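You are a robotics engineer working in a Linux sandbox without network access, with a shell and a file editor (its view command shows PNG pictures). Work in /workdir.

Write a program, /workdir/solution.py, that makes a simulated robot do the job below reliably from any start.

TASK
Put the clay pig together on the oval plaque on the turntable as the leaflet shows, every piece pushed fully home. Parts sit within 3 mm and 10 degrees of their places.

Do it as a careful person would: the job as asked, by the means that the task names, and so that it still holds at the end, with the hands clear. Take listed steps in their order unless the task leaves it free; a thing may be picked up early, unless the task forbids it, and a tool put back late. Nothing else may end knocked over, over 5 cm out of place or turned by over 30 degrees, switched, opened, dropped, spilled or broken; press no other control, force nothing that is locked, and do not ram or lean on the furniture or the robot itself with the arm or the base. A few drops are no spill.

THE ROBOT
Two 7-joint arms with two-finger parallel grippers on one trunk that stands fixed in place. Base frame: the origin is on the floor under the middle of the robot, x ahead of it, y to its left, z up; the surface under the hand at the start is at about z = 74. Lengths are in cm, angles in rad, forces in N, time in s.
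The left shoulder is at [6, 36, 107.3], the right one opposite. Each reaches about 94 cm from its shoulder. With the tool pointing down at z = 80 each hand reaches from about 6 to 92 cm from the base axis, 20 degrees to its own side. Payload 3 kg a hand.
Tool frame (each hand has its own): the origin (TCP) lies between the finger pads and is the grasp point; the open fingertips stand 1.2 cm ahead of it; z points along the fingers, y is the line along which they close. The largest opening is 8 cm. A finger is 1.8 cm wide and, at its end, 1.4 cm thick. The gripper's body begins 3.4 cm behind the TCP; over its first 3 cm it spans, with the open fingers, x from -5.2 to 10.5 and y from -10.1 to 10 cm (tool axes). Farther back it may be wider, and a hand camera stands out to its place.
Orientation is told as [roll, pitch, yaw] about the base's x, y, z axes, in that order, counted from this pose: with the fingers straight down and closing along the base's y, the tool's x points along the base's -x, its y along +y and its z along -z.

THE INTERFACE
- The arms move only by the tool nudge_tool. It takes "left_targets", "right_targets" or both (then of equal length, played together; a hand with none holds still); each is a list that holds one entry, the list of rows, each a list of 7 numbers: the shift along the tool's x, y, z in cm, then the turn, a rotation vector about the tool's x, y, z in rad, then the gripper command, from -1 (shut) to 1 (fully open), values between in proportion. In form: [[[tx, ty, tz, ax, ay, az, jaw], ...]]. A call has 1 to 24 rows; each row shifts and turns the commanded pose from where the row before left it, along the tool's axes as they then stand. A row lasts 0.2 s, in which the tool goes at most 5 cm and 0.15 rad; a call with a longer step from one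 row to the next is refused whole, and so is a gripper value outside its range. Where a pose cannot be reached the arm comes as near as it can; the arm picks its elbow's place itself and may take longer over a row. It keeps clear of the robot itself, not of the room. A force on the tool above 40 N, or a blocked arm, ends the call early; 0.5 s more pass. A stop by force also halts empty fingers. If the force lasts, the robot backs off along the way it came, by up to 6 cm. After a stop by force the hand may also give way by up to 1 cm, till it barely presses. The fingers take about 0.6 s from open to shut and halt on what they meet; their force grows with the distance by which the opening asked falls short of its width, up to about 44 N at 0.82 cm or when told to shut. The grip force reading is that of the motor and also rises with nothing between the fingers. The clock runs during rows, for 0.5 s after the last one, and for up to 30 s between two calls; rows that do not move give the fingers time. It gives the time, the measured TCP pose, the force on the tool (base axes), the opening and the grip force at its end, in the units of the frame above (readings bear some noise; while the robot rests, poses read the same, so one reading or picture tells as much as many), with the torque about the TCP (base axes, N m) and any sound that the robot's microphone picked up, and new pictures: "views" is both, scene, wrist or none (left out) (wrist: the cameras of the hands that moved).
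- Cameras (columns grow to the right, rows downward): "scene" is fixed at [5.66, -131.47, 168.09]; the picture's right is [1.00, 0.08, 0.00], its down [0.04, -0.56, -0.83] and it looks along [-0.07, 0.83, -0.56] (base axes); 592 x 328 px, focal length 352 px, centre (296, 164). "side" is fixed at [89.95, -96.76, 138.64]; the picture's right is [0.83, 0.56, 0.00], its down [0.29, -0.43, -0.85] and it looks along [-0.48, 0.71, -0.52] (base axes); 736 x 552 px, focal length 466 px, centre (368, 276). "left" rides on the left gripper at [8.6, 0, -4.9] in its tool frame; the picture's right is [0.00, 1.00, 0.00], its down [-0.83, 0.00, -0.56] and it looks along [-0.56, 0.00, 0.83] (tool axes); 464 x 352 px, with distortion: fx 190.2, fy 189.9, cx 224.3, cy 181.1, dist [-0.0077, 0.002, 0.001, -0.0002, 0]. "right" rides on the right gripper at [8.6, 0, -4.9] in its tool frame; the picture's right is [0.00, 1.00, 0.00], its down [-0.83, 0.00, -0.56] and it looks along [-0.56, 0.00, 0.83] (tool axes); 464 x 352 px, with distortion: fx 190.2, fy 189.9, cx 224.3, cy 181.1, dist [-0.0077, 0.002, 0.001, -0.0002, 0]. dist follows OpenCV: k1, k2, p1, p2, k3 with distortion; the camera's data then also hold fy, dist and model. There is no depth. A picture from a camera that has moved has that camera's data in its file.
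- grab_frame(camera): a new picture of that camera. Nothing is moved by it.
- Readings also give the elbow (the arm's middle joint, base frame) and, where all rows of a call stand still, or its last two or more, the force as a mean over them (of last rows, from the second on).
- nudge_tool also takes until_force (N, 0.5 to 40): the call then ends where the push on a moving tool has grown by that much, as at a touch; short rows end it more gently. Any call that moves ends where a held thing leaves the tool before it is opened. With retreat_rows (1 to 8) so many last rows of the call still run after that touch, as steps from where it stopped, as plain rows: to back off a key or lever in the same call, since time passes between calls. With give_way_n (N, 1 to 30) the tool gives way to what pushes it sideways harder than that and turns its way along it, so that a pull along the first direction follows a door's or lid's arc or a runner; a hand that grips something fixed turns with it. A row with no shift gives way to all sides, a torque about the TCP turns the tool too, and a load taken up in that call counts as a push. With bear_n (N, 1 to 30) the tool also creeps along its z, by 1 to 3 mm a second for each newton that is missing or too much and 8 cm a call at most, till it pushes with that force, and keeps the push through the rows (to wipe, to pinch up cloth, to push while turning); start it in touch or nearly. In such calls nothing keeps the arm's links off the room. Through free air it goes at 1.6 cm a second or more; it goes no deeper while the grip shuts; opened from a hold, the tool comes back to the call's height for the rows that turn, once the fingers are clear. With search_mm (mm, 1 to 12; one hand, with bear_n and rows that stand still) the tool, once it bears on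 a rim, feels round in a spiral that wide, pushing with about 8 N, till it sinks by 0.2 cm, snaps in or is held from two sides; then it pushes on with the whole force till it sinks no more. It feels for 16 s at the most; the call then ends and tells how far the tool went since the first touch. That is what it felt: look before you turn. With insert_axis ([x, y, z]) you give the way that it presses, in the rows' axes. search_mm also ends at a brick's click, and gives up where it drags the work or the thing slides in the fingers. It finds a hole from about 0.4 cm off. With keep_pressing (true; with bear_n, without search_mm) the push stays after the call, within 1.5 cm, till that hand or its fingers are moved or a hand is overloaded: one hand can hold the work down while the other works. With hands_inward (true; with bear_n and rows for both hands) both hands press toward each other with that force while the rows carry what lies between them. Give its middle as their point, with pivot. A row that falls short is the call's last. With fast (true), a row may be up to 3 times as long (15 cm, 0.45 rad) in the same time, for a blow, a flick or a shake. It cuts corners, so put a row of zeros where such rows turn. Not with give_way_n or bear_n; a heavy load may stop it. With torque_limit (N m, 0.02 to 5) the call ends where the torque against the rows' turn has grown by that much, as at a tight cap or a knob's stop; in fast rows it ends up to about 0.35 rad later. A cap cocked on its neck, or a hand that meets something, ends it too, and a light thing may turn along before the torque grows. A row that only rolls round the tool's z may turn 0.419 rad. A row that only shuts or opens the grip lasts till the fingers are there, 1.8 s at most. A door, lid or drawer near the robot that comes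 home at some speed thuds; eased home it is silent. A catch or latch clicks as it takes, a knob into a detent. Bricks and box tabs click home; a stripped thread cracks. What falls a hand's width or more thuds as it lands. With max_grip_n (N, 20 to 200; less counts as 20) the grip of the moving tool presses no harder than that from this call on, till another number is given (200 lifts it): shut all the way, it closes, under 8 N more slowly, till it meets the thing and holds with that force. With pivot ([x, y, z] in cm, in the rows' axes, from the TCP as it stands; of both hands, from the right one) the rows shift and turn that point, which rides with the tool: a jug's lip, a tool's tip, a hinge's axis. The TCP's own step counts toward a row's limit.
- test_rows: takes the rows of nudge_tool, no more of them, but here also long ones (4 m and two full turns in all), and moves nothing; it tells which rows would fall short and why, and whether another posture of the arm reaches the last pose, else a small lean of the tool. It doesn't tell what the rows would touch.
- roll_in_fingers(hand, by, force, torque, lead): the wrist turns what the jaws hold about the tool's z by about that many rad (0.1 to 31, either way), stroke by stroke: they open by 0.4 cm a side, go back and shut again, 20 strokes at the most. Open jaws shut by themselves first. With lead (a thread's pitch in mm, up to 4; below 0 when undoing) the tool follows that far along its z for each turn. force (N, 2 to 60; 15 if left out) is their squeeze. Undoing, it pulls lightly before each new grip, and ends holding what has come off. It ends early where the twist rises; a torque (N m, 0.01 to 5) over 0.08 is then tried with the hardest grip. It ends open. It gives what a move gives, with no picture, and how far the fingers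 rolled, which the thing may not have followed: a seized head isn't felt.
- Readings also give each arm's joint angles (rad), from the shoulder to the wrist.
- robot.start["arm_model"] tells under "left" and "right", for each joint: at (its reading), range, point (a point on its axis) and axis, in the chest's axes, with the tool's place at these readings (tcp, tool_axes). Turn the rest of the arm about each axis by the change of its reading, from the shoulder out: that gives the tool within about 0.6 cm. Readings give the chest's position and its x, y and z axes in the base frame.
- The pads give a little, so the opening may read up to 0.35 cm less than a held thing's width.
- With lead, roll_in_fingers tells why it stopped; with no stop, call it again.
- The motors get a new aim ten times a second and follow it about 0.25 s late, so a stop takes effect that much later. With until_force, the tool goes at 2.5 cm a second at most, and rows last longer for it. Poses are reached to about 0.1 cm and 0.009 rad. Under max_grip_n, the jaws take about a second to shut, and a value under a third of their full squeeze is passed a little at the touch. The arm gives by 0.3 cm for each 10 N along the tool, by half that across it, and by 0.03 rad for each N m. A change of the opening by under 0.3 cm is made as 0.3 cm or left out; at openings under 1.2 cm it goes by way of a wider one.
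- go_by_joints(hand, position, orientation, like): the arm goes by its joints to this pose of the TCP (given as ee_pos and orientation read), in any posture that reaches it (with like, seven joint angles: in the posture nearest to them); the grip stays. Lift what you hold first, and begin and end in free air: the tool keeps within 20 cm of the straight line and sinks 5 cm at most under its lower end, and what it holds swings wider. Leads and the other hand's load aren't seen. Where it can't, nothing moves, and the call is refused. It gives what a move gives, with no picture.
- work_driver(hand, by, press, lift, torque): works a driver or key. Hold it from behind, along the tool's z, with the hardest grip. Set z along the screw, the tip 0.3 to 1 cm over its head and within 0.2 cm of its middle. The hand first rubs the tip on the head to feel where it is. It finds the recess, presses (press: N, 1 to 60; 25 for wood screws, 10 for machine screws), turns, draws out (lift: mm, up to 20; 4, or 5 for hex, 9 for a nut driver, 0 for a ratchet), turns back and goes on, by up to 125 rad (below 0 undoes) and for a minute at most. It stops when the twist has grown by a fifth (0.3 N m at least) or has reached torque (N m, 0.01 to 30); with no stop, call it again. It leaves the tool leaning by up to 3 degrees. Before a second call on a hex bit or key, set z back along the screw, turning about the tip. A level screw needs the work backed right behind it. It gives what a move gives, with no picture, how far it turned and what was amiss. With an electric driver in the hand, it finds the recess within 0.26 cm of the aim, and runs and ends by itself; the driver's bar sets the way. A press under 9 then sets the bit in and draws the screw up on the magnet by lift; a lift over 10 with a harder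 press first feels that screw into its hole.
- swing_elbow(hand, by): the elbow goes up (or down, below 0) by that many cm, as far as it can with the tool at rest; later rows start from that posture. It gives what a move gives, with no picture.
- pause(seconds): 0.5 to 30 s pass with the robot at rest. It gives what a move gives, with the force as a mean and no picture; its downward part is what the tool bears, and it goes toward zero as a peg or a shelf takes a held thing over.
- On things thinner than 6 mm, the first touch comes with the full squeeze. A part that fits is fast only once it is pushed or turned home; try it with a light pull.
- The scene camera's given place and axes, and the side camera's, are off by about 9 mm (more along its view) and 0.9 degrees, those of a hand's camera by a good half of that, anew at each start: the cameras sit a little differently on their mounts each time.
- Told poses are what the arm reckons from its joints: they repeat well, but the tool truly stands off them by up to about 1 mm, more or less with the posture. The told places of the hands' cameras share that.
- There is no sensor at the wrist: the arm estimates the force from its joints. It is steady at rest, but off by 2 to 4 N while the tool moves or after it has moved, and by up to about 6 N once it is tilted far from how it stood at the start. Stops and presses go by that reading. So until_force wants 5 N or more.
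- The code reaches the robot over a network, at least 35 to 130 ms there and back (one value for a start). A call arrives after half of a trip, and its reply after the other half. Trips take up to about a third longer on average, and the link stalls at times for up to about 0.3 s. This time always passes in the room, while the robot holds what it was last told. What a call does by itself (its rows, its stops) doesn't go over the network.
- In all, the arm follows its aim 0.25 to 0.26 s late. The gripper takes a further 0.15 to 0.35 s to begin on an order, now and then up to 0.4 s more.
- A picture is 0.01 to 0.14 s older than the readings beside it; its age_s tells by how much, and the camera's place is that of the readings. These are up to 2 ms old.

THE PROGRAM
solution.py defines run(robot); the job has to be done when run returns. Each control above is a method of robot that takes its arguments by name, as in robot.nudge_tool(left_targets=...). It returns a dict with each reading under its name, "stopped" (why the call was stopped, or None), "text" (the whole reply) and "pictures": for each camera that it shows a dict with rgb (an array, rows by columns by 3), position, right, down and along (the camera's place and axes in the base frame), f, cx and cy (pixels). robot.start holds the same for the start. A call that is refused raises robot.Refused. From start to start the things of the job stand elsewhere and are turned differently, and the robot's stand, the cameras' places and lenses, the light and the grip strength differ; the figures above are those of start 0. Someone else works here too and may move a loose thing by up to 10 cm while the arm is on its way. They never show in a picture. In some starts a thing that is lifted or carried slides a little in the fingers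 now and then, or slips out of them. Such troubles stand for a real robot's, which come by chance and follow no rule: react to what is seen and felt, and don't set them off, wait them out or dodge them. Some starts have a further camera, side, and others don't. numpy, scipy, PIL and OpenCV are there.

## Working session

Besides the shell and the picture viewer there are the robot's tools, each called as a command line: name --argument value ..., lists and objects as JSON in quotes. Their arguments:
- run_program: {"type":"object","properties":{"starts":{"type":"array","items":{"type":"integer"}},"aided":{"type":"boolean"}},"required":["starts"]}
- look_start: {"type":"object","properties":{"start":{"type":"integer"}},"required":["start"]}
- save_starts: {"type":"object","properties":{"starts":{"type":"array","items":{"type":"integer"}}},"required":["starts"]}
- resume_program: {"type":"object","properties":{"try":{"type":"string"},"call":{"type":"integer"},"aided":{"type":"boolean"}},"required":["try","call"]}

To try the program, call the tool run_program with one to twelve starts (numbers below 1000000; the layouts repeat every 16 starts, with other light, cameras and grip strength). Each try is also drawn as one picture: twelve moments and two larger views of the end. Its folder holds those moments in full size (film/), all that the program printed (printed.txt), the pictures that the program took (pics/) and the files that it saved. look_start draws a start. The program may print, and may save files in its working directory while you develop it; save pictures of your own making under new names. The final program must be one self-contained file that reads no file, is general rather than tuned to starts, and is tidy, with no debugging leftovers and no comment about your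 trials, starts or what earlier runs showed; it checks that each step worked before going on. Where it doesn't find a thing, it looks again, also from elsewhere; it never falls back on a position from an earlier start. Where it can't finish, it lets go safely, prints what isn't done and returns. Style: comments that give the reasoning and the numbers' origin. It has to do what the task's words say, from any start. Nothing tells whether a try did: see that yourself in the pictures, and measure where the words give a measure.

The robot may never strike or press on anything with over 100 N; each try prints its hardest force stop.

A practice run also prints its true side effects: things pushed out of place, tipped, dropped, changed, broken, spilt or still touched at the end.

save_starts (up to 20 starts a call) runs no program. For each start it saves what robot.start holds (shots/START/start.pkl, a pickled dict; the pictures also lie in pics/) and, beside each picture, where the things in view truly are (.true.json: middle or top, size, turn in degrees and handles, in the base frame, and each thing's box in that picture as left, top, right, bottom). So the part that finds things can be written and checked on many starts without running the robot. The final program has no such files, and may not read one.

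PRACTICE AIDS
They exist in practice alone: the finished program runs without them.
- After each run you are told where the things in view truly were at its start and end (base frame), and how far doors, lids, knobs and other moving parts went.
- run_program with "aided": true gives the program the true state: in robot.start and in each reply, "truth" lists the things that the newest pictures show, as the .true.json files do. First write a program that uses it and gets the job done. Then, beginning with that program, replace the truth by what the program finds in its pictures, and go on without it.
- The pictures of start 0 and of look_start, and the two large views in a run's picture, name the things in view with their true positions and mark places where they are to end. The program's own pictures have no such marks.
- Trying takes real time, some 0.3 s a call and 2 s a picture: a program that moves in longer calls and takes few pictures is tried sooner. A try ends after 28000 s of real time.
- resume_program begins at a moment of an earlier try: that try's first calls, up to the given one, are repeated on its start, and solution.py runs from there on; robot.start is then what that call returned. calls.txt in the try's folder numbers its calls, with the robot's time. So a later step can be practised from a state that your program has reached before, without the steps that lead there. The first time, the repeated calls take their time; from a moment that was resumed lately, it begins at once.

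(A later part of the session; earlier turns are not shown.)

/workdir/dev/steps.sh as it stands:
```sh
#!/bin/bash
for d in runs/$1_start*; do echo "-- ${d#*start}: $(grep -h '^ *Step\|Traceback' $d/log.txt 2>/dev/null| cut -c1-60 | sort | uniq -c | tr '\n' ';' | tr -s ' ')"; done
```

```bash
cd /workdir && cat src/e_view.py src/i_scene.py && cat dev/env.py
```

```text
# ----------------------------------------------------------------------------------------------
# Pictures, and fitting shapes to their edges
# ----------------------------------------------------------------------------------------------
FINEST = 12.0               # px to the cm; finer pixels tell no more, since the shapes are only good to 0.4 mm


def step(x):
    return 0.5 + 0.5 * np.tanh(x)


class View:
    """A hand camera's picture. Colours are told by ratios, which shade leaves alone: warmth,
    log(R / B), is 0.6 on the wood and 0.1 on the clay; redness is 0 on both and 0.27 on red parts."""

    def __init__(self, picture, hand, T, balance=(1, 1, 1)):
        self.hand, self.T = hand, T
        self.focal = np.array([picture["f"], picture.get("fy", picture["f"])])
        self.centre = np.array([picture["cx"], picture["cy"]])
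        self.dist = np.array(picture.get("dist", np.zeros(5)), float)
        self.rgb = picture["rgb"] * np.array(balance, np.float32)
        self.size = np.array(self.rgb.shape[1::-1])
        self.screens = []           # the fingers: things that hide others in this picture only

    def project(self, points, T=None):
        """Pixels of points given in the base frame, or in a frame with the pose T."""
        p = place(inverse(self.T) if T is None else inverse(self.T) @ T, points)
        return self.pixels(p)

    def pixels(self, p):
        depth = np.maximum(p[..., 2], 0.5)
        x, y = p[..., 0] / depth, p[..., 1] / depth
        k1, k2, p1, p2, k3 = self.dist
        r = np.minimum(x * x + y * y, 4)
        grow = 1 + r * (k1 + r * (k2 + r * k3))
        return np.stack([x * grow + 2 * p1 * x * y + p2 * (r + 2 * x * x),
                         y * grow + p1 * (r + 2 * y * y) + 2 * p2 * x * y], -1) * self.focal + self.centre

    def rays(self, pixels):
        flat = (pixels - self.centre) / self.focal
        for _ in range(2):
            flat = flat + (pixels - self.pixels(np.c_[flat, np.ones(len(flat))])) / self.focal
        return unit(np.c_[flat, np.ones(len(flat))] @ self.T[:3, :3].T)

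    def holds(self, pixels, border=2):
        return np.all((pixels > border) & (pixels < self.size - 1 - border), -1)

    def coarse_pixels(self):
        return grid(*[np.arange(1.5, n, 4) for n in self.size[::-1]])[:, ::-1]

    def spread_least(self, values):
        """Values at the coarse pixels as a picture, in which each pixel gets the least of those round it."""
        coarse = values.reshape(-1, len(np.arange(1.5, self.size[0], 4))).astype(np.float32)
        return cv2.resize(cv2.erode(coarse, np.ones((3, 3))), tuple(self.size))

    def covered(self, things):
        """A mask of the pixels that the things and the fingers fill, with a margin."""
        hit = first_hits(self.screens + list(things), self.T[:3, 3], self.rays(self.coarse_pixels()))[0]
        return self.spread_least(np.isinf(hit)) < 0.2

    def scale(self, point):
        """Pixels to the cm at that point."""
        return self.focal[0] / np.linalg.norm(point - self.T[:3, 3], axis=-1)

    def sample(self, pixels, image=None):
        flat = pixels.reshape(-1, 2).astype(np.float32)
        image = self.rgb if image is None else image
        if not len(flat):
            return np.zeros(pixels.shape[:-1] + image.shape[2:])
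        out = [cv2.remap(image, flat[None, i:i + 30000], None, cv2.INTER_LINEAR,
                         borderMode=cv2.BORDER_REPLICATE)[0] for i in range(0, len(flat), 30000)]
        return np.concatenate(out).reshape(pixels.shape[:-1] + image.shape[2:])


def tones(rgb):
    """Lightness, warmth and redness. The 6 keeps the grain of dark pixels out of the ratios."""
    r, g, b = np.moveaxis(np.log(rgb + 6), -1, 0)
    return (r + g + b) / 3, r - b, (r - g) - 0.62 * (g - b)


def looks_like(colour, light, warmth, redness):
    if colour in ("clay", "white", "cream", "paper"):
        return step((0.38 - warmth) / 0.07) * step((0.14 - redness) / 0.05)
    if colour == "red":
        return step((redness - 0.13) / 0.05)
    if colour == "wood":
        return step((warmth - 0.27) / 0.08) * step((0.15 - redness) / 0.05)
    return np.ones_like(light)


def first_hits(things, origin, rays, but=None):
    """For each ray the distance to the first solid that it meets, and that solid's colour."""
    distance, colour = np.full(len(rays), np.inf), np.full(len(rays), "", "U5")
    for thing in things:
        own, own_rays = place(inverse(thing.T), origin), rays @ thing.T[:3, :3]
        for solid in thing.solids:
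            if but is None or thing is not but[0] or solid is not but[1]:
                t = solid.entry(own, own_rays)
                colour[t < distance] = solid.colour
                distance = np.minimum(distance, t)
    return distance, colour


def unhidden(camera, points, things):
    rays = points - camera[:3, 3]
    return first_hits(things, camera[:3, 3], unit(rays))[0] > np.linalg.norm(rays, axis=1) - 0.2


def outline(view, thing, others, spacing=2.0):
    """The thing's edges as they should show: points in its own frame, the outward direction in the
    picture, and the colour inside. Hidden edges are left out, and those against the same colour; only
    a dowel on the block is told by its shading."""
    points, normals, colours = [np.zeros((0, 3))], [np.zeros((0, 2))], []
    eye = view.T[:3, 3]
    around = [thing] + view.screens + list(others)
    for solid in thing.solids:
        seen = place(inverse(view.T) @ thing.T, solid.points)
        uv = view.pixels(seen)
        if solid.colour == "vague" or seen[:, 2].min() < 1 or np.any(uv.max(0) < 0) or np.any(uv.min(0) > view.size):
            continue
        ring = cv2.convexHull(uv.astype(np.float32), returnPoints=False).ravel()
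        ring = np.r_[ring, ring[0]]
        length = np.r_[0, np.cumsum(np.linalg.norm(np.diff(uv[ring], axis=0), axis=1))]
        if length[-1] < 5:
            continue
        count = int(np.clip(length[-1] / spacing, 8, 110))
        s = (np.arange(count) + 0.5) * length[-1] / count
        ahead, behind = (np.c_[[np.interp((s + d) % length[-1], length, c) for c in uv[ring].T]].T
                         for d in (0.7, -0.7))
        normal = unit((ahead - behind) @ [[0, -1], [1, 0]])
        own = np.c_[[np.interp(s, length, c) for c in solid.points[ring].T]].T
        world, pixels = place(thing.T, own), view.project(own, thing.T)
        keep = view.holds(pixels, 3)
        if not keep.any():
            continue
        own, normal, world, pixels = own[keep], normal[keep], world[keep], pixels[keep]
        far = np.linalg.norm(world - eye, axis=1)
        distance, colour = first_hits(around, eye, view.rays(np.r_[pixels, pixels + 1.5 * normal]), (thing, solid))
        (on, beside), behind = distance.reshape(2, -1), colour[len(own):]
        keep = (on > far - 0.04) & (beside > far - 0.6) & ((behind != solid.colour) | (solid.colour == "wood"))
        points.append(own[keep])
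        normals.append(normal[keep])
        colours += [solid.colour] * keep.sum()
    return np.concatenate(points), np.concatenate(normals), np.array(colours, "U5")


def find_edges(view, pixels, normals, colours, reach):
    """For each expected edge point: how many pixels outward the edge really is, and a weight."""
    offsets = np.arange(-np.ceil(reach) - 2, np.ceil(reach) + 2.1, 0.5)
    line = pixels[:, None] + offsets[:, None] * normals[:, None]
    beside = 0.7 * normals[:, None] @ [[0, -1], [1, 0]]
    rgb = (view.sample(line - beside) + view.sample(line + beside)) / 2
    tone = np.stack(tones(rgb), -1)
    inner, change = tone[:, 1:-7], tone[:, 6:-2] - tone[:, 2:-6]
    strength = np.linalg.norm(change * [0.8, 1.6, 3.0], axis=-1)
    for colour in set(colours):
        rows = colours == colour
        if colour == "dark":
            strength[rows] = np.maximum(change[rows, :, 0], 0)
        else:
            strength[rows] *= looks_like(colour, *np.moveaxis(inner[rows], -1, 0))
    best = np.argmax(strength * np.exp(-0.5 * (offsets[4:-4] / reach) ** 2), 1)
    rows = np.arange(len(pixels))
    # The edge lies where the colour is halfway between those 2 px to either side.
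    window = rgb[rows[:, None], best[:, None] + np.arange(9)]
    span = window[:, :2].mean(1) - window[:, -2:].mean(1)
    share = np.einsum("nsc,nc->ns", window - window[:, -2:].mean(1)[:, None], span)
    share /= np.maximum(np.sum(span ** 2, 1), 1)[:, None]
    fine = np.clip(0.5 * share[:, 1:-1].sum(1) - 1.75, -1, 1)
    return offsets[4:-4][best] + fine, step((strength[rows, best] - 0.16) / 0.06)


def match_edges(view, thing, others, reach):
    """The thing's outline points, their outward directions, where the edges are and their weights."""
    points, normals, colours = outline(view, thing, others)
    if not len(points):
        return points, normals, normals, np.zeros(0)
    pixels = view.project(points, thing.T)
    offsets, weights = find_edges(view, pixels, normals, colours, reach)
    return points, normals, pixels + offsets[:, None] * normals, weights


def belief(shift, swing, axes=np.eye(3)):
    """The weight of a first guess, from its spread along (cm) and about (rad) three axes."""
    both = np.kron(np.eye(2), axes)
    return both @ np.diag(1 / np.r_[np.broadcast_to(shift, 3), np.broadcast_to(swing, 3)] ** 2) @ both.T


def middle(thing):
    return place(thing.T, thing.solids[0].middle)


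def fit(things, views, others, beliefs, reaches=(4, 2.5, 1.5), mount_belief=None, riders=()):
    """Moves the things till their outlines lie on the pictures' edges, looking as many pixels to
    either side as each of reaches says. Riders move with the first thing. With mount_belief the
    cameras' seats on their hands are corrected too. Returns, for each thing, how many outline
    points found their edge, of how many."""
    mounts = HANDS * (mount_belief is not None)
    weight = linalg.block_diag(*beliefs, *[mount_belief] * len(mounts))
    moved = np.zeros(len(weight))
    members = list(enumerate(things)) + [(0, rider) for rider in riders]
    around = [thing for _, thing in members] + list(others)
    for reach in reaches:
        matches = [(i, thing, view, *match_edges(view, thing, [t for t in around if t is not thing], reach))
                   for i, thing in members for view in views]
        for _ in range(4):
            normal, pull, tally = weight.copy(), -weight @ moved, np.zeros((len(things), 2))
            pivots = [middle(thing) for thing in things]
            for i, thing, view, points, normals, edges, trust in matches:
                world = place(thing.T, points)
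                p = place(inverse(view.T), world)
                miss = np.sum((edges - view.pixels(p)) * normals, 1)
                slope = normals * view.focal / p[:, 2:]
                slope = np.c_[slope, -np.sum(slope * p[:, :2], 1) / p[:, 2]]
                in_base = slope @ view.T[:3, :3].T
                rows = np.zeros((len(p), len(weight) // 6, 6))
                rows[:, i] = np.c_[in_base, np.cross(world - pivots[i], in_base)]
                if mounts:
                    rows[:, len(things) + mounts.index(view.hand)] = -np.c_[slope, np.cross(p, slope)]
                rows = rows.reshape(len(p), len(weight))
                # Wrong edges are many pixels off and right ones a fraction of one.
                scale = view.scale(pivots[i])
                w = trust / (1 + (miss / (0.4 * reach)) ** 2) / (1 + (scale / FINEST) ** 3)
                # The shapes' 0.4 mm, and 0.3 px for blur and shade, may make a whole outline too large or too small.
                swell = rows.T @ w / (w.sum() + 1 / (0.3 ** 2 + (0.04 * scale) ** 2))
                normal += rows.T @ (w[:, None] * (rows - swell))
                pull += rows.T @ (w * miss) - swell * (w @ miss)
                tally[i] += np.sum(trust * np.exp(-0.5 * (miss / 0.8) ** 2)), len(miss)
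            change = np.linalg.solve(normal, pull).reshape(-1, 6)
            moved += change.ravel()
            for i, thing in members:
                thing.T = pose(turn(change[i, 3:]), pivots[i] + change[i, :3]) @ shifted(thing.T, -pivots[i])
            for view in views if mounts else ():
                d = change[len(things) + mounts.index(view.hand)]
                view.T = view.T @ pose(turn(d[3:]), d[:3])
    return tally


def refit(thing, views, others, weight, moves=(), good=0.7, riders=()):
    """Fits the thing from where it is thought to be, and, unless that share of its outline then lies
    on edges, also after each of the moves (shift and turn about its middle). Returns the best share,
    which a short outline cannot make large, and the number of outline points."""
    start, pivot, results = thing.T, middle(thing), []
    for move in np.r_[np.zeros((1, 6)), np.reshape(moves, (-1, 6))]:
        carry([thing, *riders], pose(turn(move[3:]), pivot + move[:3]) @ shifted(start, -pivot))
        found, count = fit([thing], views, others, [weight], (5, 2.5, 1.5), riders=riders)[0]
        results.append((found / (count + 10) - 0.04 * move.any(), count, thing.T))
        if results[0][0] > good:
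            break
    share, count, best = max(results, key=lambda result: result[0])
    carry([thing, *riders], best)
    return share, count


def colour_votes(thing, views, others, table):
    """A test that needs no edges. Of the pixels well inside the thing in which something of another
    colour would show without it (a hole, a peg, the table), how many show it and how many do not."""
    solid, votes = thing.solids[0], np.zeros(2)
    core = Thing("", [Solid(solid.middle + (solid.points - solid.middle) * 0.75, solid.colour)], thing.T)
    for view in views:
        rim, eye = view.project(core.solids[0].points, thing.T), view.T[:3, 3]
        stride = max(1.0, view.scale(middle(thing)) / FINEST)
        pixels = grid(*[np.arange(max(a, 3), min(b, size - 4), stride) for a, b, size in zip(rim.min(0), rim.max(0), view.size)])
        if not len(pixels):
            continue
        rays = view.rays(pixels)
        far, behind = first_hits(view.screens + list(others), eye, rays)
        inside = (first_hits([core], eye, rays)[0] < far) & (first_hits([thing], eye, rays)[1] == solid.colour)
        behind[(behind == "") & table(eye, rays)] = "wood"
        pale = np.isin(behind, ("clay", "cream", "white"))
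        telling = inside & (np.isin(behind, ("wood", "dark", "red")) if solid.colour == "clay" else pale)
        if telling.any():
            light, *tint = tones(view.sample(pixels))
            like = looks_like(solid.colour, light, *tint)
            like *= np.where(behind == "dark", step((light - np.median(light[inside]) + 0.4) / 0.1), 1)
            votes += like[telling].sum(), (1 - like[telling]).sum()
    return votes


# ----------------------------------------------------------------------------------------------
# Finding the furniture
# ----------------------------------------------------------------------------------------------
WOOD_RATIOS = np.array([0.23, 0.0, -0.37])      # log of R, G and B over G on the table top


def table_tones(view):
    """The colours of the wood that lies in front of the robot."""
    pixels = view.project(grid(np.arange(45, 75.0), np.arange(-50, 50.0), [TABLE_Z]))
    rgb = view.sample(pixels[view.holds(pixels)])
    return rgb[(tones(rgb)[1] > 0.33) & (rgb[:, 0] < 245)]


def white_balance(view):
    """Gains that take the camera's colour cast away, by giving the table its known colour."""
    shades = np.log(table_tones(view) + 6)
    return np.exp(WOOD_RATIOS - np.median(shades - shades[:, 1:2], 0))


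def best_pose(views, maps, poses, points, weights):
    """Of the poses, the one that lays the points with positive weights where the maps (-1 to 1, and
    0 where nothing can be told) are high and the others where they are low, and its score."""
    score = np.zeros(len(poses))
    for view, evidence in zip(views, maps):
        for i in range(0, len(poses), 2000):
            pixels = view.project(points, poses[i:i + 2000].astype(np.float32))
            score[i:i + 2000] += (view.sample(pixels, evidence) * view.holds(pixels)) @ weights
    return poses[score.argmax()], score.max() / np.abs(weights).sum()


def evidence_of(view, colour, hidden=()):
    likeness = looks_like(colour, *tones(view.rgb))
    return np.where(view.covered(hidden), 0, 2 * likeness - 1).astype(np.float32)


def level_poses(xs, ys, z, yaws=(0,)):
    x, y, yaw = grid(xs, ys, yaws).T
    return pose(about(2, yaw), np.c_[x, y, np.full(len(x), z)])


def find_turntable(views):
    """A white disc with wood all round it."""
    rings = lathe([(0, 7), (0, PLATE_RADIUS - 1), (0, PLATE_RADIUS + 1), (0, PLATE_RADIUS + 2.5)], sides=20)
    return best_pose(views, [evidence_of(view, "white") for view in views],
                     level_poses(np.arange(35, 90, 0.7), np.arange(-35, 35, 0.7), PLATE_Z),
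                     rings, np.repeat([1, 1, -1, -1], 20))


def find_leaflet(views, turntable):
    """A sheet that leans back behind the turntable, told by its lower edge and corners."""
    half, slope = LEAFLET_SIZE[0] / 2, about(1, np.pi / 2 - LEAFLET_SLOPE)
    points = [np.r_[grid([0], np.linspace(-half + 2, half - 2, 14), [d]),
                    grid([0], [d - half, half - d], np.arange(2, 14, 2))] for d in (0.8, -0.8)]
    x, y = turntable.T[:2, 3]
    poses = level_poses(x + np.arange(15, 32, 0.6), y + np.arange(-20, 25, 0.8), TABLE_Z + 0.4,
                        np.arange(-18, 19, 3) * DEG) @ pose(slope)
    return best_pose(views, [evidence_of(view, "paper", [turntable]) for view in views], poses,
                     np.concatenate(points), np.repeat([1, -1], len(points[0])))


def find_block(views, turntable):
    """A square of wood that is lighter than the table."""
    maps = []
    for view in views:
        light, warmth, _ = tones(view.rgb)
        likeness = step((light - np.median(tones(table_tones(view))[0]) - 0.22) / 0.06) * step((warmth - 0.2) / 0.05)
        maps.append(np.where(view.covered([turntable]), 0, 2 * likeness - 1).astype(np.float32))
    ring = grid(*[np.linspace(-1, 1, 5)] * 2, [0])
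    ring = ring[np.abs(ring).max(1) == 1]
    x, y = turntable.T[:2, 3]
    poses = level_poses(x + np.arange(-10, 10), y + np.r_[-40:-20, 21:41], BLOCK_Z, np.arange(-45, 45, 5) * DEG)
    return best_pose(views, maps, poses, np.r_[ring * (BLOCK_HALF - 0.9), ring * (BLOCK_HALF + 0.9)],
                     np.repeat([1, -1], len(ring)))


def find_plaque(views, turntable):
    """The plaque is nearly as white as the plate, so it is told by its wooden rod and pegs."""
    points = np.r_[grid([0], [ROD_AT], np.linspace(PLAQUE_TOP + 0.5, ROD_TOP - 0.5, 4)),
                   [(*at, PLAQUE_TOP + z) for at in PEGS["trotter"] + PEGS["apple"] for z in (0.4, 0.9)]]
    maps = [cv2.GaussianBlur(cv2.dilate(evidence_of(view, "wood"), np.ones((3, 3))), (0, 0), 1.5) for view in views]
    x, y = turntable.T[:2, 3]
    steps = np.arange(-6, 6.1, 0.35)
    return best_pose(views, maps, level_poses(x + steps, y + steps, PLATE_Z, np.arange(0, 360, 4) * DEG),
                     points, np.ones(len(points)))


def find_apple(views, turntable):
    """Where the apple stands on the plaque: the only red thing at that height."""
    x, y = turntable.T[:2, 3]
    steps = np.arange(-11, 11, 0.2)
    points = lathe([(1.3, 0.6), (1.3, 1.0)], sides=6)
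    return best_pose(views, [evidence_of(view, "red") for view in views],
                     level_poses(x + steps, y + steps, PLATE_Z + PLAQUE_TOP), points, np.ones(len(points)))[0][:3, 3]


import glob,sys
for f in sorted(glob.glob('/workdir/src/[a-w]_*.py')): exec(compile(open(f).read(),f,'exec'))
exec(open('/workdir/dev/y_base.py').read());exec(open('/workdir/dev/fake.py').read())
def sheet(ims,cols,name='/workdir/v/a.png'):
    ims=[np.clip(i,0,255).astype(np.uint8) for i in ims];ims=[i if i.ndim==3 else np.dstack([i]*3) for i in ims]
    while len(ims)%cols: ims.append(ims[0]*0)
    cv2.imwrite(name,np.vstack([np.hstack(ims[i:i+cols]) for i in range(0,len(ims),cols)])[:,:,::-1])
def overlay(view,things,half=None,X=None,n=260,extra=(),img=None):
    src=np.clip(view.rgb if img is None else img,0,255).astype(np.uint8)
    if X is None: A=np.eye(3)[:2];im=src.copy()
    else:
        c=view.project(np.array([X],float))[0];r=half*view.focal[0]/place(inverse(view.T),np.array(X,float))[2];k=n/2/r
        A=np.array([[k,0,n/2-k*c[0]],[0,k,n/2-k*c[1]]]);im=cv2.warpAffine(src,A,(n,n),flags=cv2.INTER_CUBIC)
    for t in things:
        p,nn,col=outline(view,t,[o for o in list(things)+list(extra) if o is not t])
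        for u in (view.project(p,t.T)@A[:,:2].T+A[:,2]) if len(p) else []: cv2.circle(im,tuple((u*8).round().astype(int)),6,(0,255,0),-1,cv2.LINE_AA,3)
    return im
CAM=pose(np.array([[0,1,0],[-np.cos(.597),0,-np.sin(.597)],[-np.sin(.597),0,np.cos(.597)]]).T,[8.6,0,-4.9])
def load_views(run,s,tags=None):
    rig=Rig(Fake(s%16));S=rig.read;V=[]
    if s>=16:
        P={h:{**json.load(open(f'/workdir/runs/{run}/pics/000_{h}.json')),'rgb':cv2.imread(f'/workdir/runs/{run}/pics/000_{h}.png')[:,:,::-1]} for h in HANDS}
        rig.read={**S,'pictures':P}
    E=Eyes(rig);V=list(E.first) if s<16 else []
    for e in pickle.load(open(f'/workdir/runs/{run}/log.pkl','rb')):
        if tags and e['tag'] not in tags: continue
        h=e['hand'];rig.read=e['read'];V.append(E.view(h,e['pic']));V[-1].tag=e['tag'];V[-1].truth=e.get('truth')
    return V
def true_calibrate(V,s):
    R=true_room(s);th=[R.turntable,R.block,R.plaque]
    fit(th,V,[R.leaflet],[belief(.02,.001)]*3,(10,6,3,2,1.5),MOUNT_BELIEF);return R
yaw=lambda T:round(np.degrees(np.arctan2(T[1,0],T[0,0])),1)
def tape_job(run,upto=10**9):
    "job with furniture settled and all views of a tape"
    rp=Replay(run);job=Job(Rig(Wrap(rp)));job.find_furniture();V=list(job.eyes.first)
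    for n,(name,k,r) in enumerate(rp.calls[:upto]):
        if name=='grab_frame':
            job.rp=rp;V.append(view_at(job,n))
    job.settle_furniture(V);return job,V
exec(open('/workdir/dev/z_trace.py').read())
def states(run):
    out=[]
    with open(f'/workdir/runs/{run}/states.pkl','rb') as f:
        try:
            while True: out.append(pickle.load(f))
        except EOFError: return out
def read_at(rp,n): return [c[2] for c in rp.calls[:n+1] if 'left_orientation' in c[2]][-1]
def job_at(run,n,fake=False,tag=None):
    "the job as it was at the last snapshot at or before call n; replays from there, or moves a stand-in"
    run=glob.glob(f'/workdir/runs/*{run}')[-1].split('/')[-1]
    m,tag,S=[s for s in states(run) if s[0]<=n and tag in(None,s[1])][-1];rp=Replay(run);w=Wrap(rp);job=Job(Rig(w));thaw(job,S);rp.n=w.n=m;job.rig.read=read_at(rp,m);job.rp=rp
    for k in range(m+1): w.truth=rp.calls[k][2].get('truth') or w.truth
    if fake:
        fk=Fake(0);fk.q={h:job.rig.joints(h) for h in HANDS};fk.g={h:job.rig.gap(h) for h in HANDS};fk.width=lambda h:fk.g[h] if job.rig.load[h] else 0;w.r=fk
    return job
def view_at(job,n):
    name,k,_=job.rp.calls[n];job.rig.read=read_at(job.rp,n);v=job.eyes.view(k['camera'],job.rp.reply(n)['pictures'][k['camera']]);v.n=n;v.truth=[true_thing(x) for x in job.rp.calls[n][2].get('truth') or [] if x['name'] in NAMES];return v
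```

```bash
cd /workdir && cat src/g_rig.py src/j_eyes.py src/x_run.py; dev/steps.sh 031 | cut -c1-250
```

```text
# ----------------------------------------------------------------------------------------------
# Moving the arms
# ----------------------------------------------------------------------------------------------
MOST_ROWS, MOST_TURN = 24, 0.12     # of a call and of a row; the interface allows 0.15 rad
WIDEST = 8.0
PARKED = np.array([38.0, 33.0, 108.0])      # the left hand; the right one opposite
TUCKED = np.array([33.0, 56.0, 116.0])      # for when the other hand comes right across


class Setback(Exception):
    """A step did not go as planned; the job takes stock and tries again. Near is the place round
    which a part now has to be looked for."""

    def __init__(self, reason, near=None):
        super().__init__(reason)
        self.near = near


class NoWay(Setback):
    """The arm cannot get there; nothing has been touched."""


def other(hand):
    return HANDS[hand == "left"]


def hops(arm, a, b):
    """The move from posture a to b in pieces for which the robot has no cause to choose a way of its
    own: the tool leaves the straight line by half of what go_by_joints allows at the most."""
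    at = arm.tool(np.linspace(a, b, 9))[:, :3, 3]
    if (np.abs(b - a).max() < 1.8 and np.linalg.norm(at - np.linspace(at[0], at[-1], 9), axis=1).max() < 10
            and at[:, 2].min() > at[[0, -1], 2].min() - 2.5):
        return [b]
    return hops(arm, a, (a + b) / 2) + hops(arm, (a + b) / 2, b)


class Rig:
    """The two arms: their readings, their commanded poses and ways that touch nothing."""

    def __init__(self, robot):
        self.robot, self.read = robot, robot.start
        self.arms = {hand: Arm(hand, robot.start) for hand in HANDS}
        self.aim = {hand: self.tool(hand) for hand in HANDS}        # rows count from here
        self.opening = {hand: WIDEST for hand in HANDS}             # as last asked for
        self.load = {hand: None for hand in HANDS}                  # a thing, posed in the tool's frame
        self.trail = {hand: [] for hand in HANDS}                   # postures that lead back
        self.shunned = {hand: [] for hand in HANDS}                 # and those that could not be got to
        self.daring = 0     # once a step drags on, the hand may come that much nearer to the pig
        self.dice, self.room = np.random.default_rng(0), None

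    def tool(self, hand):
        return pose(Rotation.from_euler("xyz", self.read[hand + "_orientation"]).as_matrix() @ TOOL_DOWN,
                    self.read[hand + "_ee_pos"])

    def joints(self, hand):
        return np.array(self.read[hand + "_joint angles"])

    def gap(self, hand):
        return self.read[hand + "_finger_gap"]

    def force(self, hand):
        return np.array(self.read.get(hand + "_mean force", self.read[hand + "_force"]))

    def apart(self, hand, q, gap, other_q=None, other_gap=None):
        """For each of the postures q how far the arm stays from the other arm."""
        arm, second = self.arms[hand], self.arms[other(hand)]
        other_q = self.joints(other(hand)) if other_q is None else other_q
        other_gap = self.gap(other(hand)) if other_gap is None else other_gap
        mine, theirs = arm_balls(arm, q), arm_balls(second, other_q)
        to_tool, their_tool = inverse(arm.tool(q)), second.tool(other_q)
        return np.minimum.reduce([
            (np.linalg.norm(mine[:, :, None] - theirs, axis=-1) - BALL_RADII[:, None] - BALL_RADII).min((1, 2)),
            (outside_gripper(place(to_tool, theirs), gap) - BALL_RADII).min(1),
            (outside_gripper(place(inverse(their_tool), mine), other_gap) - BALL_RADII).min(1),
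            outside_gripper(place(to_tool @ their_tool, gripper_skin(other_gap)), gap).min(1),
            outside_gripper(place(inverse(to_tool @ their_tool), gripper_skin(gap)), other_gap).min(1)])

    def arm_clearance(self, hand, q):
        """How far the arm's links stay from the room and the trunk, and its forearm from its own gripper."""
        arm = self.arms[hand]
        balls, tools = arm_balls(arm, q), arm.tool(q)
        own = outside_gripper(place(inverse(tools), balls[:, :8]), WIDEST) - BALL_RADII[:8] + 1
        x, y, z = np.moveaxis(np.concatenate([balls[:, 6:], place(tools, PALM_SKIN[::9])], 1), -1, 0)
        trunk = np.maximum(np.hypot(x - arm.shoulder[0], np.abs(y) - abs(arm.shoulder[1])), z - arm.shoulder[2])
        trunk[:, :len(BALL_RADII) - 6] -= BALL_RADII[6:]
        mast = np.hypot(balls[..., 0] - MAST_X, balls[..., 1]) - BALL_RADII
        return np.minimum.reduce([self.room.ball_clearance(balls, BALL_RADII), own.min(1),
                                  trunk.min(1) - SHOULDER_RADIUS, mast.min(1) - MAST_RADIUS]
                                 + [20 * (np.abs(q - shunned).max(1) - 0.25) for shunned in self.shunned[hand]])

    def clearance(self, hand, q):
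        """The same for arm, gripper and load. A load stays over the table, in case that it slips."""
        tools, load = self.arms[hand].tool(q), self.load[hand]
        out = [self.room.clearance(tools, self.gap(hand)), self.arm_clearance(hand, q) + 1,
               self.apart(hand, q, self.gap(hand))]
        if load is not None:
            out += [self.room.ball_clearance(place(tools @ load.T, skin(load)[::5]), 0),
                    self.room.inside_table(tools[:, :3, 3]) / 3]
        return np.minimum.reduce(out)

    def postures(self, hand, T, near=None):
        """The postures for a tool pose in which the arm is clear of the room, best first."""
        arm = self.arms[hand]
        q = arm.postures(T)
        near = self.joints(hand) if near is None else near
        if not len(q):
            return q
        room = self.arm_clearance(hand, q)
        order = np.argsort(arm.awkwardness(q) + 0.04 * np.sum((q - near) ** 2, 1) + 0.6 * np.exp(-np.abs(room)))
        return q[order[room[order] > 0]]

    def way(self, hand, goal):
        """Postures on a free way to the goal, straight in the joints between them; None without one.
        The ways that are tried lead by poses drawn back from, or lifted over, the two ends, and by
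        those that the arm came by."""
        arm, start = self.arms[hand], self.joints(hand)
        least = np.minimum(1.8, self.clearance(hand, np.array([start, goal])) - 0.25)

        def free(a, b):
            travel = np.linalg.norm(np.diff(arm.tool(np.linspace(a, b, 9))[:, :3, 3], axis=0), axis=1).sum()
            q = np.linspace(a, b, int((travel + 14 * np.abs(b - a).max()) / 2.0) + 3)[1:-1]
            # Next to an end that is itself near to something, the way may be as near.
            need = np.minimum.reduce([low + 0.5 * np.abs(q - end).max(1) / 0.15 for low, end in zip(least, (start, goal))]
                                     + [np.full(len(q), 1.6)])
            return all(np.all(self.clearance(hand, q[i::4]) > need[i::4]) for i in range(min(4, len(q))))

        if free(start, goal):
            return [goal]
        nodes = [start, goal] + self.trail[hand][-4:]
        for end in (start, goal):
            T = arm.tool(end)
            for by in (8 * EZ - 4 * T[:3, 2], (108 - T[2, 3]) * EZ, 14 * EZ + 12 * arm.side * EY - 8 * EX):
                q = arm.postures(shifted(T, by))
                nodes += list(q[np.argsort(np.sum((q - end) ** 2, 1))[:1]])
        for roll in (start[6], goal[6]):
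            nodes.append(np.r_[0, -0.35, 0, 2.25, 0, 1.2, roll])
        verdicts, worst = {(0, 1): False}, arm.awkwardness(np.array([start, goal])).max() + 1.5
        for _ in range(4):
            cost = np.abs(np.array(nodes)[:, None] - nodes).max(-1) + 0.5
            while True:
                for (i, j), verdict in verdicts.items():
                    cost[i, j] = cost[j, i] = cost[i, j] if verdict else np.inf
                length, before = shortest_path(cost, indices=0, return_predecessors=True)
                if np.isinf(length[1]):
                    break
                chain = [1]
                while chain[0]:
                    chain.insert(0, before[chain[0]])
                for link in zip(chain, chain[1:]):
                    if link not in verdicts:
                        verdicts[link] = free(nodes[link[0]], nodes[link[1]])
                    if not verdicts[link]:
                        break
                else:
                    return [nodes[i] for i in chain[1:]]
            # No luck so far: some postures at random near those that are known.
            more = np.array(nodes)[self.dice.integers(len(nodes), size=80)] + self.dice.normal(0, 0.25, (80, 7))
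            more = more[np.all((more > arm.low + JOINT_MARGIN) & (more < arm.high - JOINT_MARGIN), 1)
                        & (arm.awkwardness(more) < worst)]
            nodes += list(more[self.clearance(hand, more) > 1.8][:6]) if len(more) else []
        return None

    def go(self, hand, T, q=None):
        """Takes the tool to the pose T by a free way, in the posture q or else the best one."""
        arm, choice = self.arms[hand], self.postures(hand, T) if q is None else q[None]
        choice = choice[self.apart(hand, choice, self.gap(hand)) > 0.5] if len(choice) else choice
        way = self.way(hand, choice[0]) if len(choice) else None
        if way is None:
            raise NoWay("there is no free way")
        for node in way:
            self.trail[hand].append(self.joints(hand))
            for hop in hops(arm, self.joints(hand), node):
                self.hop(hand, T if np.allclose(hop, way[-1]) else arm.tool(hop), hop)

    def approach(self, hand, reach):
        """Goes to where a planned reach begins. If that fails, the next plan will be another one."""
        self.park(other(hand))
        if self.apart(hand, reach.run, reach.opening).min() < 6:
            self.park(other(hand), TUCKED)
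        try:
            self.go(hand, reach.entry, reach.q)
        except NoWay:
            self.shunned[hand].append(reach.q)
            raise

    def park(self, hand, spot=PARKED, other_first=True):
        """Takes the hand up and back to its own side, out of the other one's way."""
        at, (x, y, z) = spot * [1, self.arms[hand].side, 1], self.tool(hand)[:3, 3]
        at[1] = min(at[1], self.room.centre[1] + WALL_Y - 14)       # the palm is 21 cm long
        if x < at[0] + 1 and y / at[1] > 0.97 and z > at[2] - 1 and turn_between(self.tool(hand), TOOL_DOWN) < 0.1:
            return
        T = pose(TOOL_DOWN, at)
        if spot is PARKED and self.apart(hand, self.postures(hand, T)[:1], WIDEST).min(initial=99) < 6:
            return self.park(hand, TUCKED, other_first)
        try:
            self.go(hand, T)
        except NoWay:
            if not other_first:
                raise
            self.park(other(hand), TUCKED, False)
            self.go(hand, T)

    def hop(self, hand, T, q):
        """One move by the joints; in two halves if the robot refuses it, as it may a wide turn."""
        angles, start = Rotation.from_matrix(T[:3, :3] @ TOOL_DOWN).as_euler("xyz"), self.joints(hand)
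        try:
            self.read = self.robot.go_by_joints(hand=hand, position=T[:3, 3].tolist(),
                                                orientation=angles.tolist(), like=q.tolist())
        except self.robot.Refused as refusal:
            if np.abs(q - start).max() < 0.3:
                self.shunned[hand].append(q)
                raise NoWay(f"the robot refused a move: {refusal}")
            self.hop(hand, self.arms[hand].tool((start + q) / 2), (start + q) / 2)
            return self.hop(hand, T, q)
        self.aim[hand] = self.tool(hand) if self.read["stopped"] else T
        if self.read["stopped"]:
            raise Setback(self.read["stopped"])

    def play(self, hand, rows, end, **options):
        """One call of rows, after which the commanded pose is end unless the call was stopped."""
        rows = np.c_[rows, np.full(len(rows), self.opening[hand] / 4 - 1)]
        try:
            self.read = self.robot.nudge_tool(**{hand + "_targets": [rows.tolist()]}, **options)
        except self.robot.Refused as refusal:
            raise NoWay(f"the robot refused a move: {refusal}")
        self.aim[hand] = self.tool(hand) if self.read["stopped"] or "bear_n" in options else end
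        return not self.read["stopped"]

    def glide(self, hand, *poses, pace=2.5, **options):
        """Straight moves through the poses, pace cm to a row. Tells whether they ran to their end."""
        run = [self.aim[hand]]
        for T in poses:
            count = max(np.linalg.norm(T[:3, 3] - run[-1][:3, 3]) / pace, turn_between(run[-1], T) / MOST_TURN)
            run += list(blend(run[-1], T, np.linspace(0, 1, int(count) + 2)[1:]))
        for i in range(0, len(run) - 1, MOST_ROWS):
            some = np.array(run[i:i + MOST_ROWS + 1])
            steps = inverse(some[:-1]) @ some[1:]
            if not self.play(hand, np.c_[steps[:, :3, 3], turn_vector(steps[:, :3, :3])], some[-1], **options):
                return False
        return True

    def stand(self, hand, rows=1, **options):
        return self.play(hand, np.zeros((rows, 6)), self.aim[hand], **options)

    def jaws(self, hand, opening, **options):
        self.opening[hand] = float(np.clip(opening, 0, WIDEST))
        self.stand(hand, **options)


# ----------------------------------------------------------------------------------------------
# Choosing where to look from
# ----------------------------------------------------------------------------------------------
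FINGER_ROW = 0.3            # the fingers reach up to this slope under the picture's middle
LOW_PITCHES = (-62, -45, -28, -10, 8)     # of the tool, for views from 4 to 74 degrees over the level
MOUNT_BELIEF = belief(0.35, 0.006)      # the cameras sit some 5 mm and half a degree off


class Eyes:
    """The two hand cameras. Their poses are reckoned from the tools' readings, so that an error in
    those is the same in what is seen and in where the hand then goes."""

    def __init__(self, rig):
        self.rig, self.mounts, self.balances, self.first = rig, {}, {}, []
        for hand in HANDS:
            picture = rig.read["pictures"].get(hand) or rig.robot.grab_frame(camera=hand)["pictures"][hand]
            axes = np.array([picture["right"], picture["down"], picture["along"]], float).T
            told = pose(Rotation.from_matrix(axes).as_matrix(), picture["position"])
            self.mounts[hand] = inverse(rig.tool(hand)) @ told
            self.balances[hand] = white_balance(View(picture, hand, told))
            self.first.append(self.view(hand, picture))

    def view(self, hand, picture):
        rig = self.rig
        view = View(picture, hand, rig.tool(hand) @ self.mounts[hand], self.balances[hand])
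        view.tool = rig.tool(hand)
        view.screens = gripper_at(view.tool, rig.gap(hand), "palm") + gripper_at(rig.tool(other(hand)), rig.gap(other(hand)))
        return view

    def take(self, hand):
        return self.view(hand, self.rig.robot.grab_frame(camera=hand)["pictures"][hand])

    def calibrate(self, views, things, beliefs, others, reaches):
        fit(things, views, others, beliefs, reaches, MOUNT_BELIEF)
        self.mounts.update({view.hand: inverse(view.tool) @ view.T for view in views})

    def sharpness(self, cameras, points, normals=None):
        """For cameras and points [camera, point]: what a picture tells of the point's place, as a
        3 x 3 matrix in (pixels / cm) squared; zero where the point is out of the picture. A point
        with a normal lies on a face, and only shows from that side."""
        lens = self.first[0]
        seen = place(inverse(cameras), points)
        slope = seen[..., :2] / np.maximum(seen[..., 2:], 0.1)
        inside = lens.holds(slope * lens.focal + lens.centre, 14) & (slope[..., 1] < FINGER_ROW)
        rays = points - cameras[:, None, :3, 3]
        weight, rays = inside * lens.focal[0] ** 2 / np.sum(rays ** 2, -1), unit(rays)
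        if normals is None:
            # Parts on the table hide each other in a flat view, so only views over 40 degrees count fully.
            weight *= np.where(points[:, 2] < PLATE_Z, np.clip((-rays[..., 2] - 0.5) / 0.2, 0, 1), 1)
        else:
            weight *= np.clip((-np.sum(rays * normals, -1) - 0.6) / 0.2, 0, 1)
        return weight[..., None, None] * (np.eye(3) - rays[..., None] * rays[..., None, :])

    def study(self, hand, points, views, distances, enough, but=(), normals=None, foci=None, most=8, floor=0,
              pitches=(-28, -10, 8, 24), busy=()):
        """Adds pictures to views, taken from about that far, till the points have been seen well
        and from different sides: till the log of the determinant of their sharpness is enough.
        The things in but do not hide them; the other arm will take the postures in busy."""
        rig, mount, second = self.rig, self.mounts[hand], other(hand)
        screens = [thing for thing in rig.room.furniture() + rig.room.things() if thing not in but]
        foci = points.mean(0, keepdims=True) if foci is None else foci
        yaw, pitch, side, distance = grid(np.arange(0, 360, 30), pitches, [0, -27, 27][:3 if len(foci) < 3 else 1], distances).T
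        rot = about(2, yaw * DEG) @ about(1, pitch * DEG) @ TOOL_DOWN
        # The focus lies 24 degrees off the fingers' direction: in the middle of the free picture.
        sight = about(1, -24 * DEG) @ about(0, side * DEG) @ EZ * distance[:, None] + mount[:3, 3]
        tools = pose(rot, foci[:, None] - (rot @ sight[..., None])[..., 0]).reshape(-1, 4, 4)
        tools = tools[place(tools, gripper_skin(WIDEST)[::7])[..., 2].min(1) > floor]
        offers, postures = self.sharpness(tools @ mount, points, normals), {}
        known = np.tile(np.eye(3), (len(points), 1, 1))
        for view in views:
            known += self.sharpness(view.T[None], points, normals)[0] * unhidden(view.T, points, screens)[:, None, None]
        if len(busy):
            # The other hand's camera sees what that hand works on, so this one should look across its sight;
            # a further look should go across the last one.
            worker = rig.arms[second].tool(busy[-1])
            rays = unit(points - (views[-1].T if views else worker @ self.mounts[second])[:3, 3])
            known += 1000 * (np.eye(3) - rays[..., None] * rays[..., None, :])
            screens += gripper_at(worker, rig.gap(second))

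        def worth(information):
            return np.minimum(np.linalg.slogdet(information)[1], enough).mean(-1)

        def posture(T):
            q = rig.postures(hand, T) if rig.room.clearance(T[None], rig.gap(hand))[0] > 1.5 else []
            for theirs in busy:
                q = q[rig.apart(hand, q, rig.gap(hand), theirs, rig.gap(second) + LET_GO) > 1.5] if len(q) else q
            return q[0] if len(q) and rig.arms[hand].awkwardness(q[0]) < 3 else None

        while most:
            here = rig.tool(hand)
            trouble = np.linalg.norm(tools[:, :3, 3] - here[:3, 3], axis=1) / 150 + turn_between(tools, here) / 6
            trouble = 1 + trouble * (0.25 if len(busy) else 1)
            gains = worth(known + offers) - worth(known)
            while True:             # only the most promising poses are checked for free sight and reach
                i = np.argmax(gains / trouble)
                if gains[i] < (0.06 if len(foci) > 1 else 0.3):
                    return
                if i in postures:
                    break
                offers[i] *= unhidden(tools[i] @ mount, points, screens)[:, None, None]
                postures[i] = posture(tools[i]) if offers[i].any() else None
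                gains[i] = (postures[i] is not None) * (worth(known + offers[i]) - worth(known))
                offers[i] *= postures[i] is not None
            with contextlib.suppress(NoWay):
                rig.go(hand, tools[i], postures[i])
                views.append(self.take(hand))
                known, most = known + offers[i], most - 1
            offers[i] = 0



def run(robot):
    job = Job(Rig(robot))
    try:
        job.work()
    except Setback as setback:
        print(f"Cannot begin: {setback}.")
    finally:
        job.finish()
        undone = [STEPS[index][0] for index in job.undone()]
        print("Not on the pig: " + ", ".join(undone) + "." if undone else "The pig is together.")
-- 105:  1 Step 8: the pig is not where it was.; 1 Step 8: the tail does not go home.;
-- 106: 
-- 108:  1 Step 10: the snout has shifted in the fingers.; 1 Step 12: stopped (right hand): the held thing left the tool;; 1 Step 12: the ear slipped out.; 2 Step 8: what looked like the tail is the ear.;
-- 110:  1 Step 8: the tail is not where it was seen.;
-- 114:  1 Step 3: the trotter is not where it was seen.; 1 Step 4: the pig is not where it was.; 1 Step 4: the trotter has moved a little.;
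-- 116:  1 Step 4: the pig is not where it was.; 1 Step 7: the collar is not where it was seen.;
-- 118: 
-- 119:  1 Step 11: the grip on the ear failed.; 1 Step 8: the grip on the tail failed.;
-- 120:  1 Step 5: the arm is not where it was seen.;
-- 123:  2 Step 8: what looked like the tail is the ear.;
-- 125:  1 Step 10: the snout has shifted in the fingers.; 1 Step 10: the snout is not where it was seen.;
-- 127:  1 Step 3: the trotter is not where it was seen.; 1 Step 5: the pig is not where it was.; 1 Step 8: what looked like the tail is the ear.;
```

```bash
cd /workdir && export OPENBLAS_NUM_THREADS=1; for s in 116 127 105; do echo == $s; grep -n -B8 -A6 "not where it was\.$" runs/031_start$s/printed.txt | sed -E 's/( mo:-)+/ mo-/g; s/( sh:-)+/ sh-/g' | cut -c1-260; done; cat dev/z_trace.py | head -80
```

```text
== 116
== 127
== 105


def P(*a): print(*a)
def rv(T): return np.degrees(turn_vector(T[:3,:3])).round(0)
def truths(job): return [true_thing(t) for t in job.rig.robot.truth if t['name'] in NAMES]
def err(job,thing):
    c=[t for t in truths(job) if t.kind==thing.kind]
    if not c: return ''
    t=min(c,key=lambda t:np.linalg.norm(middle(t)-middle(thing)))
    return f'[err {thing.kind} {((middle(thing)-middle(t))*10).round(1)} {np.degrees(angle_between(t.T[:3,2],thing.T[:3,2])):.0f}d' +(f' x{np.degrees(angle_between(t.T[:3,0],thing.T[:3,0])):.0f}' if KINDS.get(thing.kind) is None or KINDS[thing.kind].turns else '')+']'
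def trace(cls,name,pre=None,post=None):
    f=getattr(cls,name) if cls else globals()[name]
    def g(*a,**k):
        if pre: pre(*a,**k)
        c=time.process_time();r=f(*a,**k)
        if post: post(r,time.process_time()-c,*a,**k)
        return r
    if cls: setattr(cls,name,g)
    else: globals()[name]=g
def pdesc(p):
    if not p: return None
    el=lambda T:f"el{np.degrees(np.arcsin(np.clip(-T[2,2],-1,1))):.0f}/az{np.degrees(np.arctan2(T[1,2],T[0,2])):.0f}/cam{np.degrees(np.arctan2(T[1,0],T[0,0])):.0f}"
    if isinstance(p,Reach): return f'{el(p.T)} c{p.cost:.1f}'
    return f"{p.hand} {p.part.kind} c{p.cost:.1f} w{p.width:.1f} op{p.pick.opening:.1f} pick {pdesc(p.pick)} seat {pdesc(p.seat)}"
def freeze(job):
    room,rig=job.room,job.rig;th=lambda t:t and (t.kind,t.T)
    return dict(f=[th(t) for t in room.furniture()+[room.plaque]],centre=room.centre,built=[th(t) for t in room.built],loose=[th(t) for t in room.loose],insp=[t in job.inspected for t in room.loose],
        mounts=job.eyes.mounts,bal=job.eyes.balances,aim=rig.aim,opening=rig.opening,load={h:th(t) for h,t in rig.load.items()},slid=job.slid,facing=room.facing,trail=rig.trail,pic=rig.robot.npic)
def thaw(job,S):
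    th=lambda t:t and thing_at(*t);rig=job.rig
    room=job.room=rig.room=Room(*map(th,S['f']));room.centre=S['centre'];room.facing=S.get('facing',about(2,-np.pi/2));room.built=list(map(th,S['built']));room.loose=list(map(th,S['loose']))
    job.surveyed=True;job.seated=dict(enumerate(room.built));job.slid=S.get('slid');rig.trail=S.get('trail',rig.trail);job.inspected=[t for t,i in zip(room.loose,S['insp']) if i];job.eyes.mounts=S['mounts'];job.eyes.balances=S['bal'];rig.aim=S['aim'];rig.opening=S['opening'];rig.load={h:th(t) for h,t in S['load'].items()}
def snap(job,tag):
    n=job.rig.robot.n
    if job.rig.robot.tape: pickle.dump((n,tag,freeze(job)),job.states);job.states.flush()
def load_state(run,n):
    with open(f'/workdir/runs/{run}/states.pkl','rb') as f:
        while True:
            m,tag,S=pickle.load(f)
            if m==n: return S
def install():
    def adv(j,i): snap(j,'advance');P(f'== step {i} {"end" if i is None else STEPS[i][0]} call {j.rig.robot.n} t {j.rig.read["t"]:.0f}')
    trace(Job,'advance',adv)
    for n in('prove','search_plate','inspect','search','push_turntable','lay_down','make_room','find_pig','look_over'): trace(Job,n,lambda j,*a,n=n:P('--',n,[getattr(x,'kind',x) for x in a if isinstance(x,(Thing,np.ndarray,str,int))]))
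    trace(Job,'confirm',None,lambda r,c,j,p,v:P('   confirm',p.kind,middle(p),p.T[:3,2],err(j,p)))
    trace(Job,'find_parts',None,lambda r,c,j,*a,**k:P(f'-- parts {c:.0f}s missing',j.missing(),' '.join(f'{t.kind[:3]}{middle(t)[:2].round(0)}t{np.degrees(np.arccos(t.T[2,2])):.0f}' for t in j.room.loose)))
    trace(Job,'gauge_load',lambda j,*a:snap(j,'load'),lambda r,c,j,h,*a:P(f'   load {j.rig.load[h].T[:3,3]} {j.rig.load[h].T[:3,2]}',err(j,j.held(h))))
    trace(Job,'gauge',lambda j,*a:snap(j,'gauge'),lambda r,c,j,h,i,w,*d:P(f'   OFF {(r[1][:3,3]*10).round(1)} {rv(r[1])} {c:.1f}s n{len(w)} x{cross(j,i):.0f}',err(j,j.host(i)),true_off(j,j.held(h),i)))
    trace(Job,'let_go',lambda j,*a:snap(j,'let_go'),lambda r,c,j,h,i,*a:P(f'   CHECK',true_off(j,j.room.built[-1],i)))
    trace(None,'colour_votes',None,lambda r,c,t,v,*a:sys._getframe(2).f_code.co_name!='gauge_seat' and P(f'   votes {t.kind} {r.round()} v{len(v)}'))
    trace(Rig,'way',None,lambda r,c,*a:(c>3 or r is None) and P(f'   way {c:.1f}s',r and len(r)))
    trace(None,'refit',None,lambda r,c,t,v,*a,**k:P(f'   refit {t.kind} {r[0]:.2f} {r[1]:.0f} v{len(v)} {c:.1f}s'))
    trace(None,'nostrils',None,lambda r,c,s,v,*a:r and P(f'   nostrils {v.hand[0]} {r[0]/DEG:.1f} +-{r[1]/DEG:.1f} {r[2]:.2f}'))
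    trace(None,'read_tokens',None,lambda r,c,*a:P('   tokens',r))
    for n in('plan_twist','plan_move','plan_seat','plan_shift'): trace(None,n,None,lambda r,c,*a,n=n,**k:P(f'   {n} {c:.1f}s',pdesc(r)))
    trace(None,'plan_spin',lambda rig,a:P(f'-- SPIN {a/DEG:.0f}'))
    trace(None,'plan_slide',None,lambda r,c,*a:P(f'   plan_slide {c:.1f}s',r))
def cross(j,i): return np.degrees(angle_between(*[(j.rig.tool(h)@j.eyes.mounts[h])[:3,3]-j.goal(i)[:3,3] for h in HANDS]))
def true_off(j,part,i):
    "offset of the part's box middle from where it belongs, in the seat's frame; and tilt's difference"
    raw=[t for t in j.rig.robot.truth if t['name'] in NAMES];a=[t for t in raw if NAMES[t['name']]==part.kind];b=[true_thing(t) for t in raw if NAMES[t['name']]==STEPS[i][1]]
    if not a or not b: return ''
    t=min(a,key=lambda t:np.linalg.norm(np.array(t['centre'])-middle(part)));G=b[0].T@STEPS[i][2];zc=t['size'][2]/2-(1.2 if part.kind in('arm','ear','snout','tail','hat') else 0)
    return f"TRUE {((place(inverse(G),t['centre'])-zc*EZ)*10).round(1)} {t['tilt']-np.degrees(np.arccos(np.clip(G[2,2],-1,1))):.0f}d"
def start_job(robot):
    sys.stdout=Tee();install();job=Job(Rig(Wrap(robot)));job.states=open('states.pkl','wb');return job
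```

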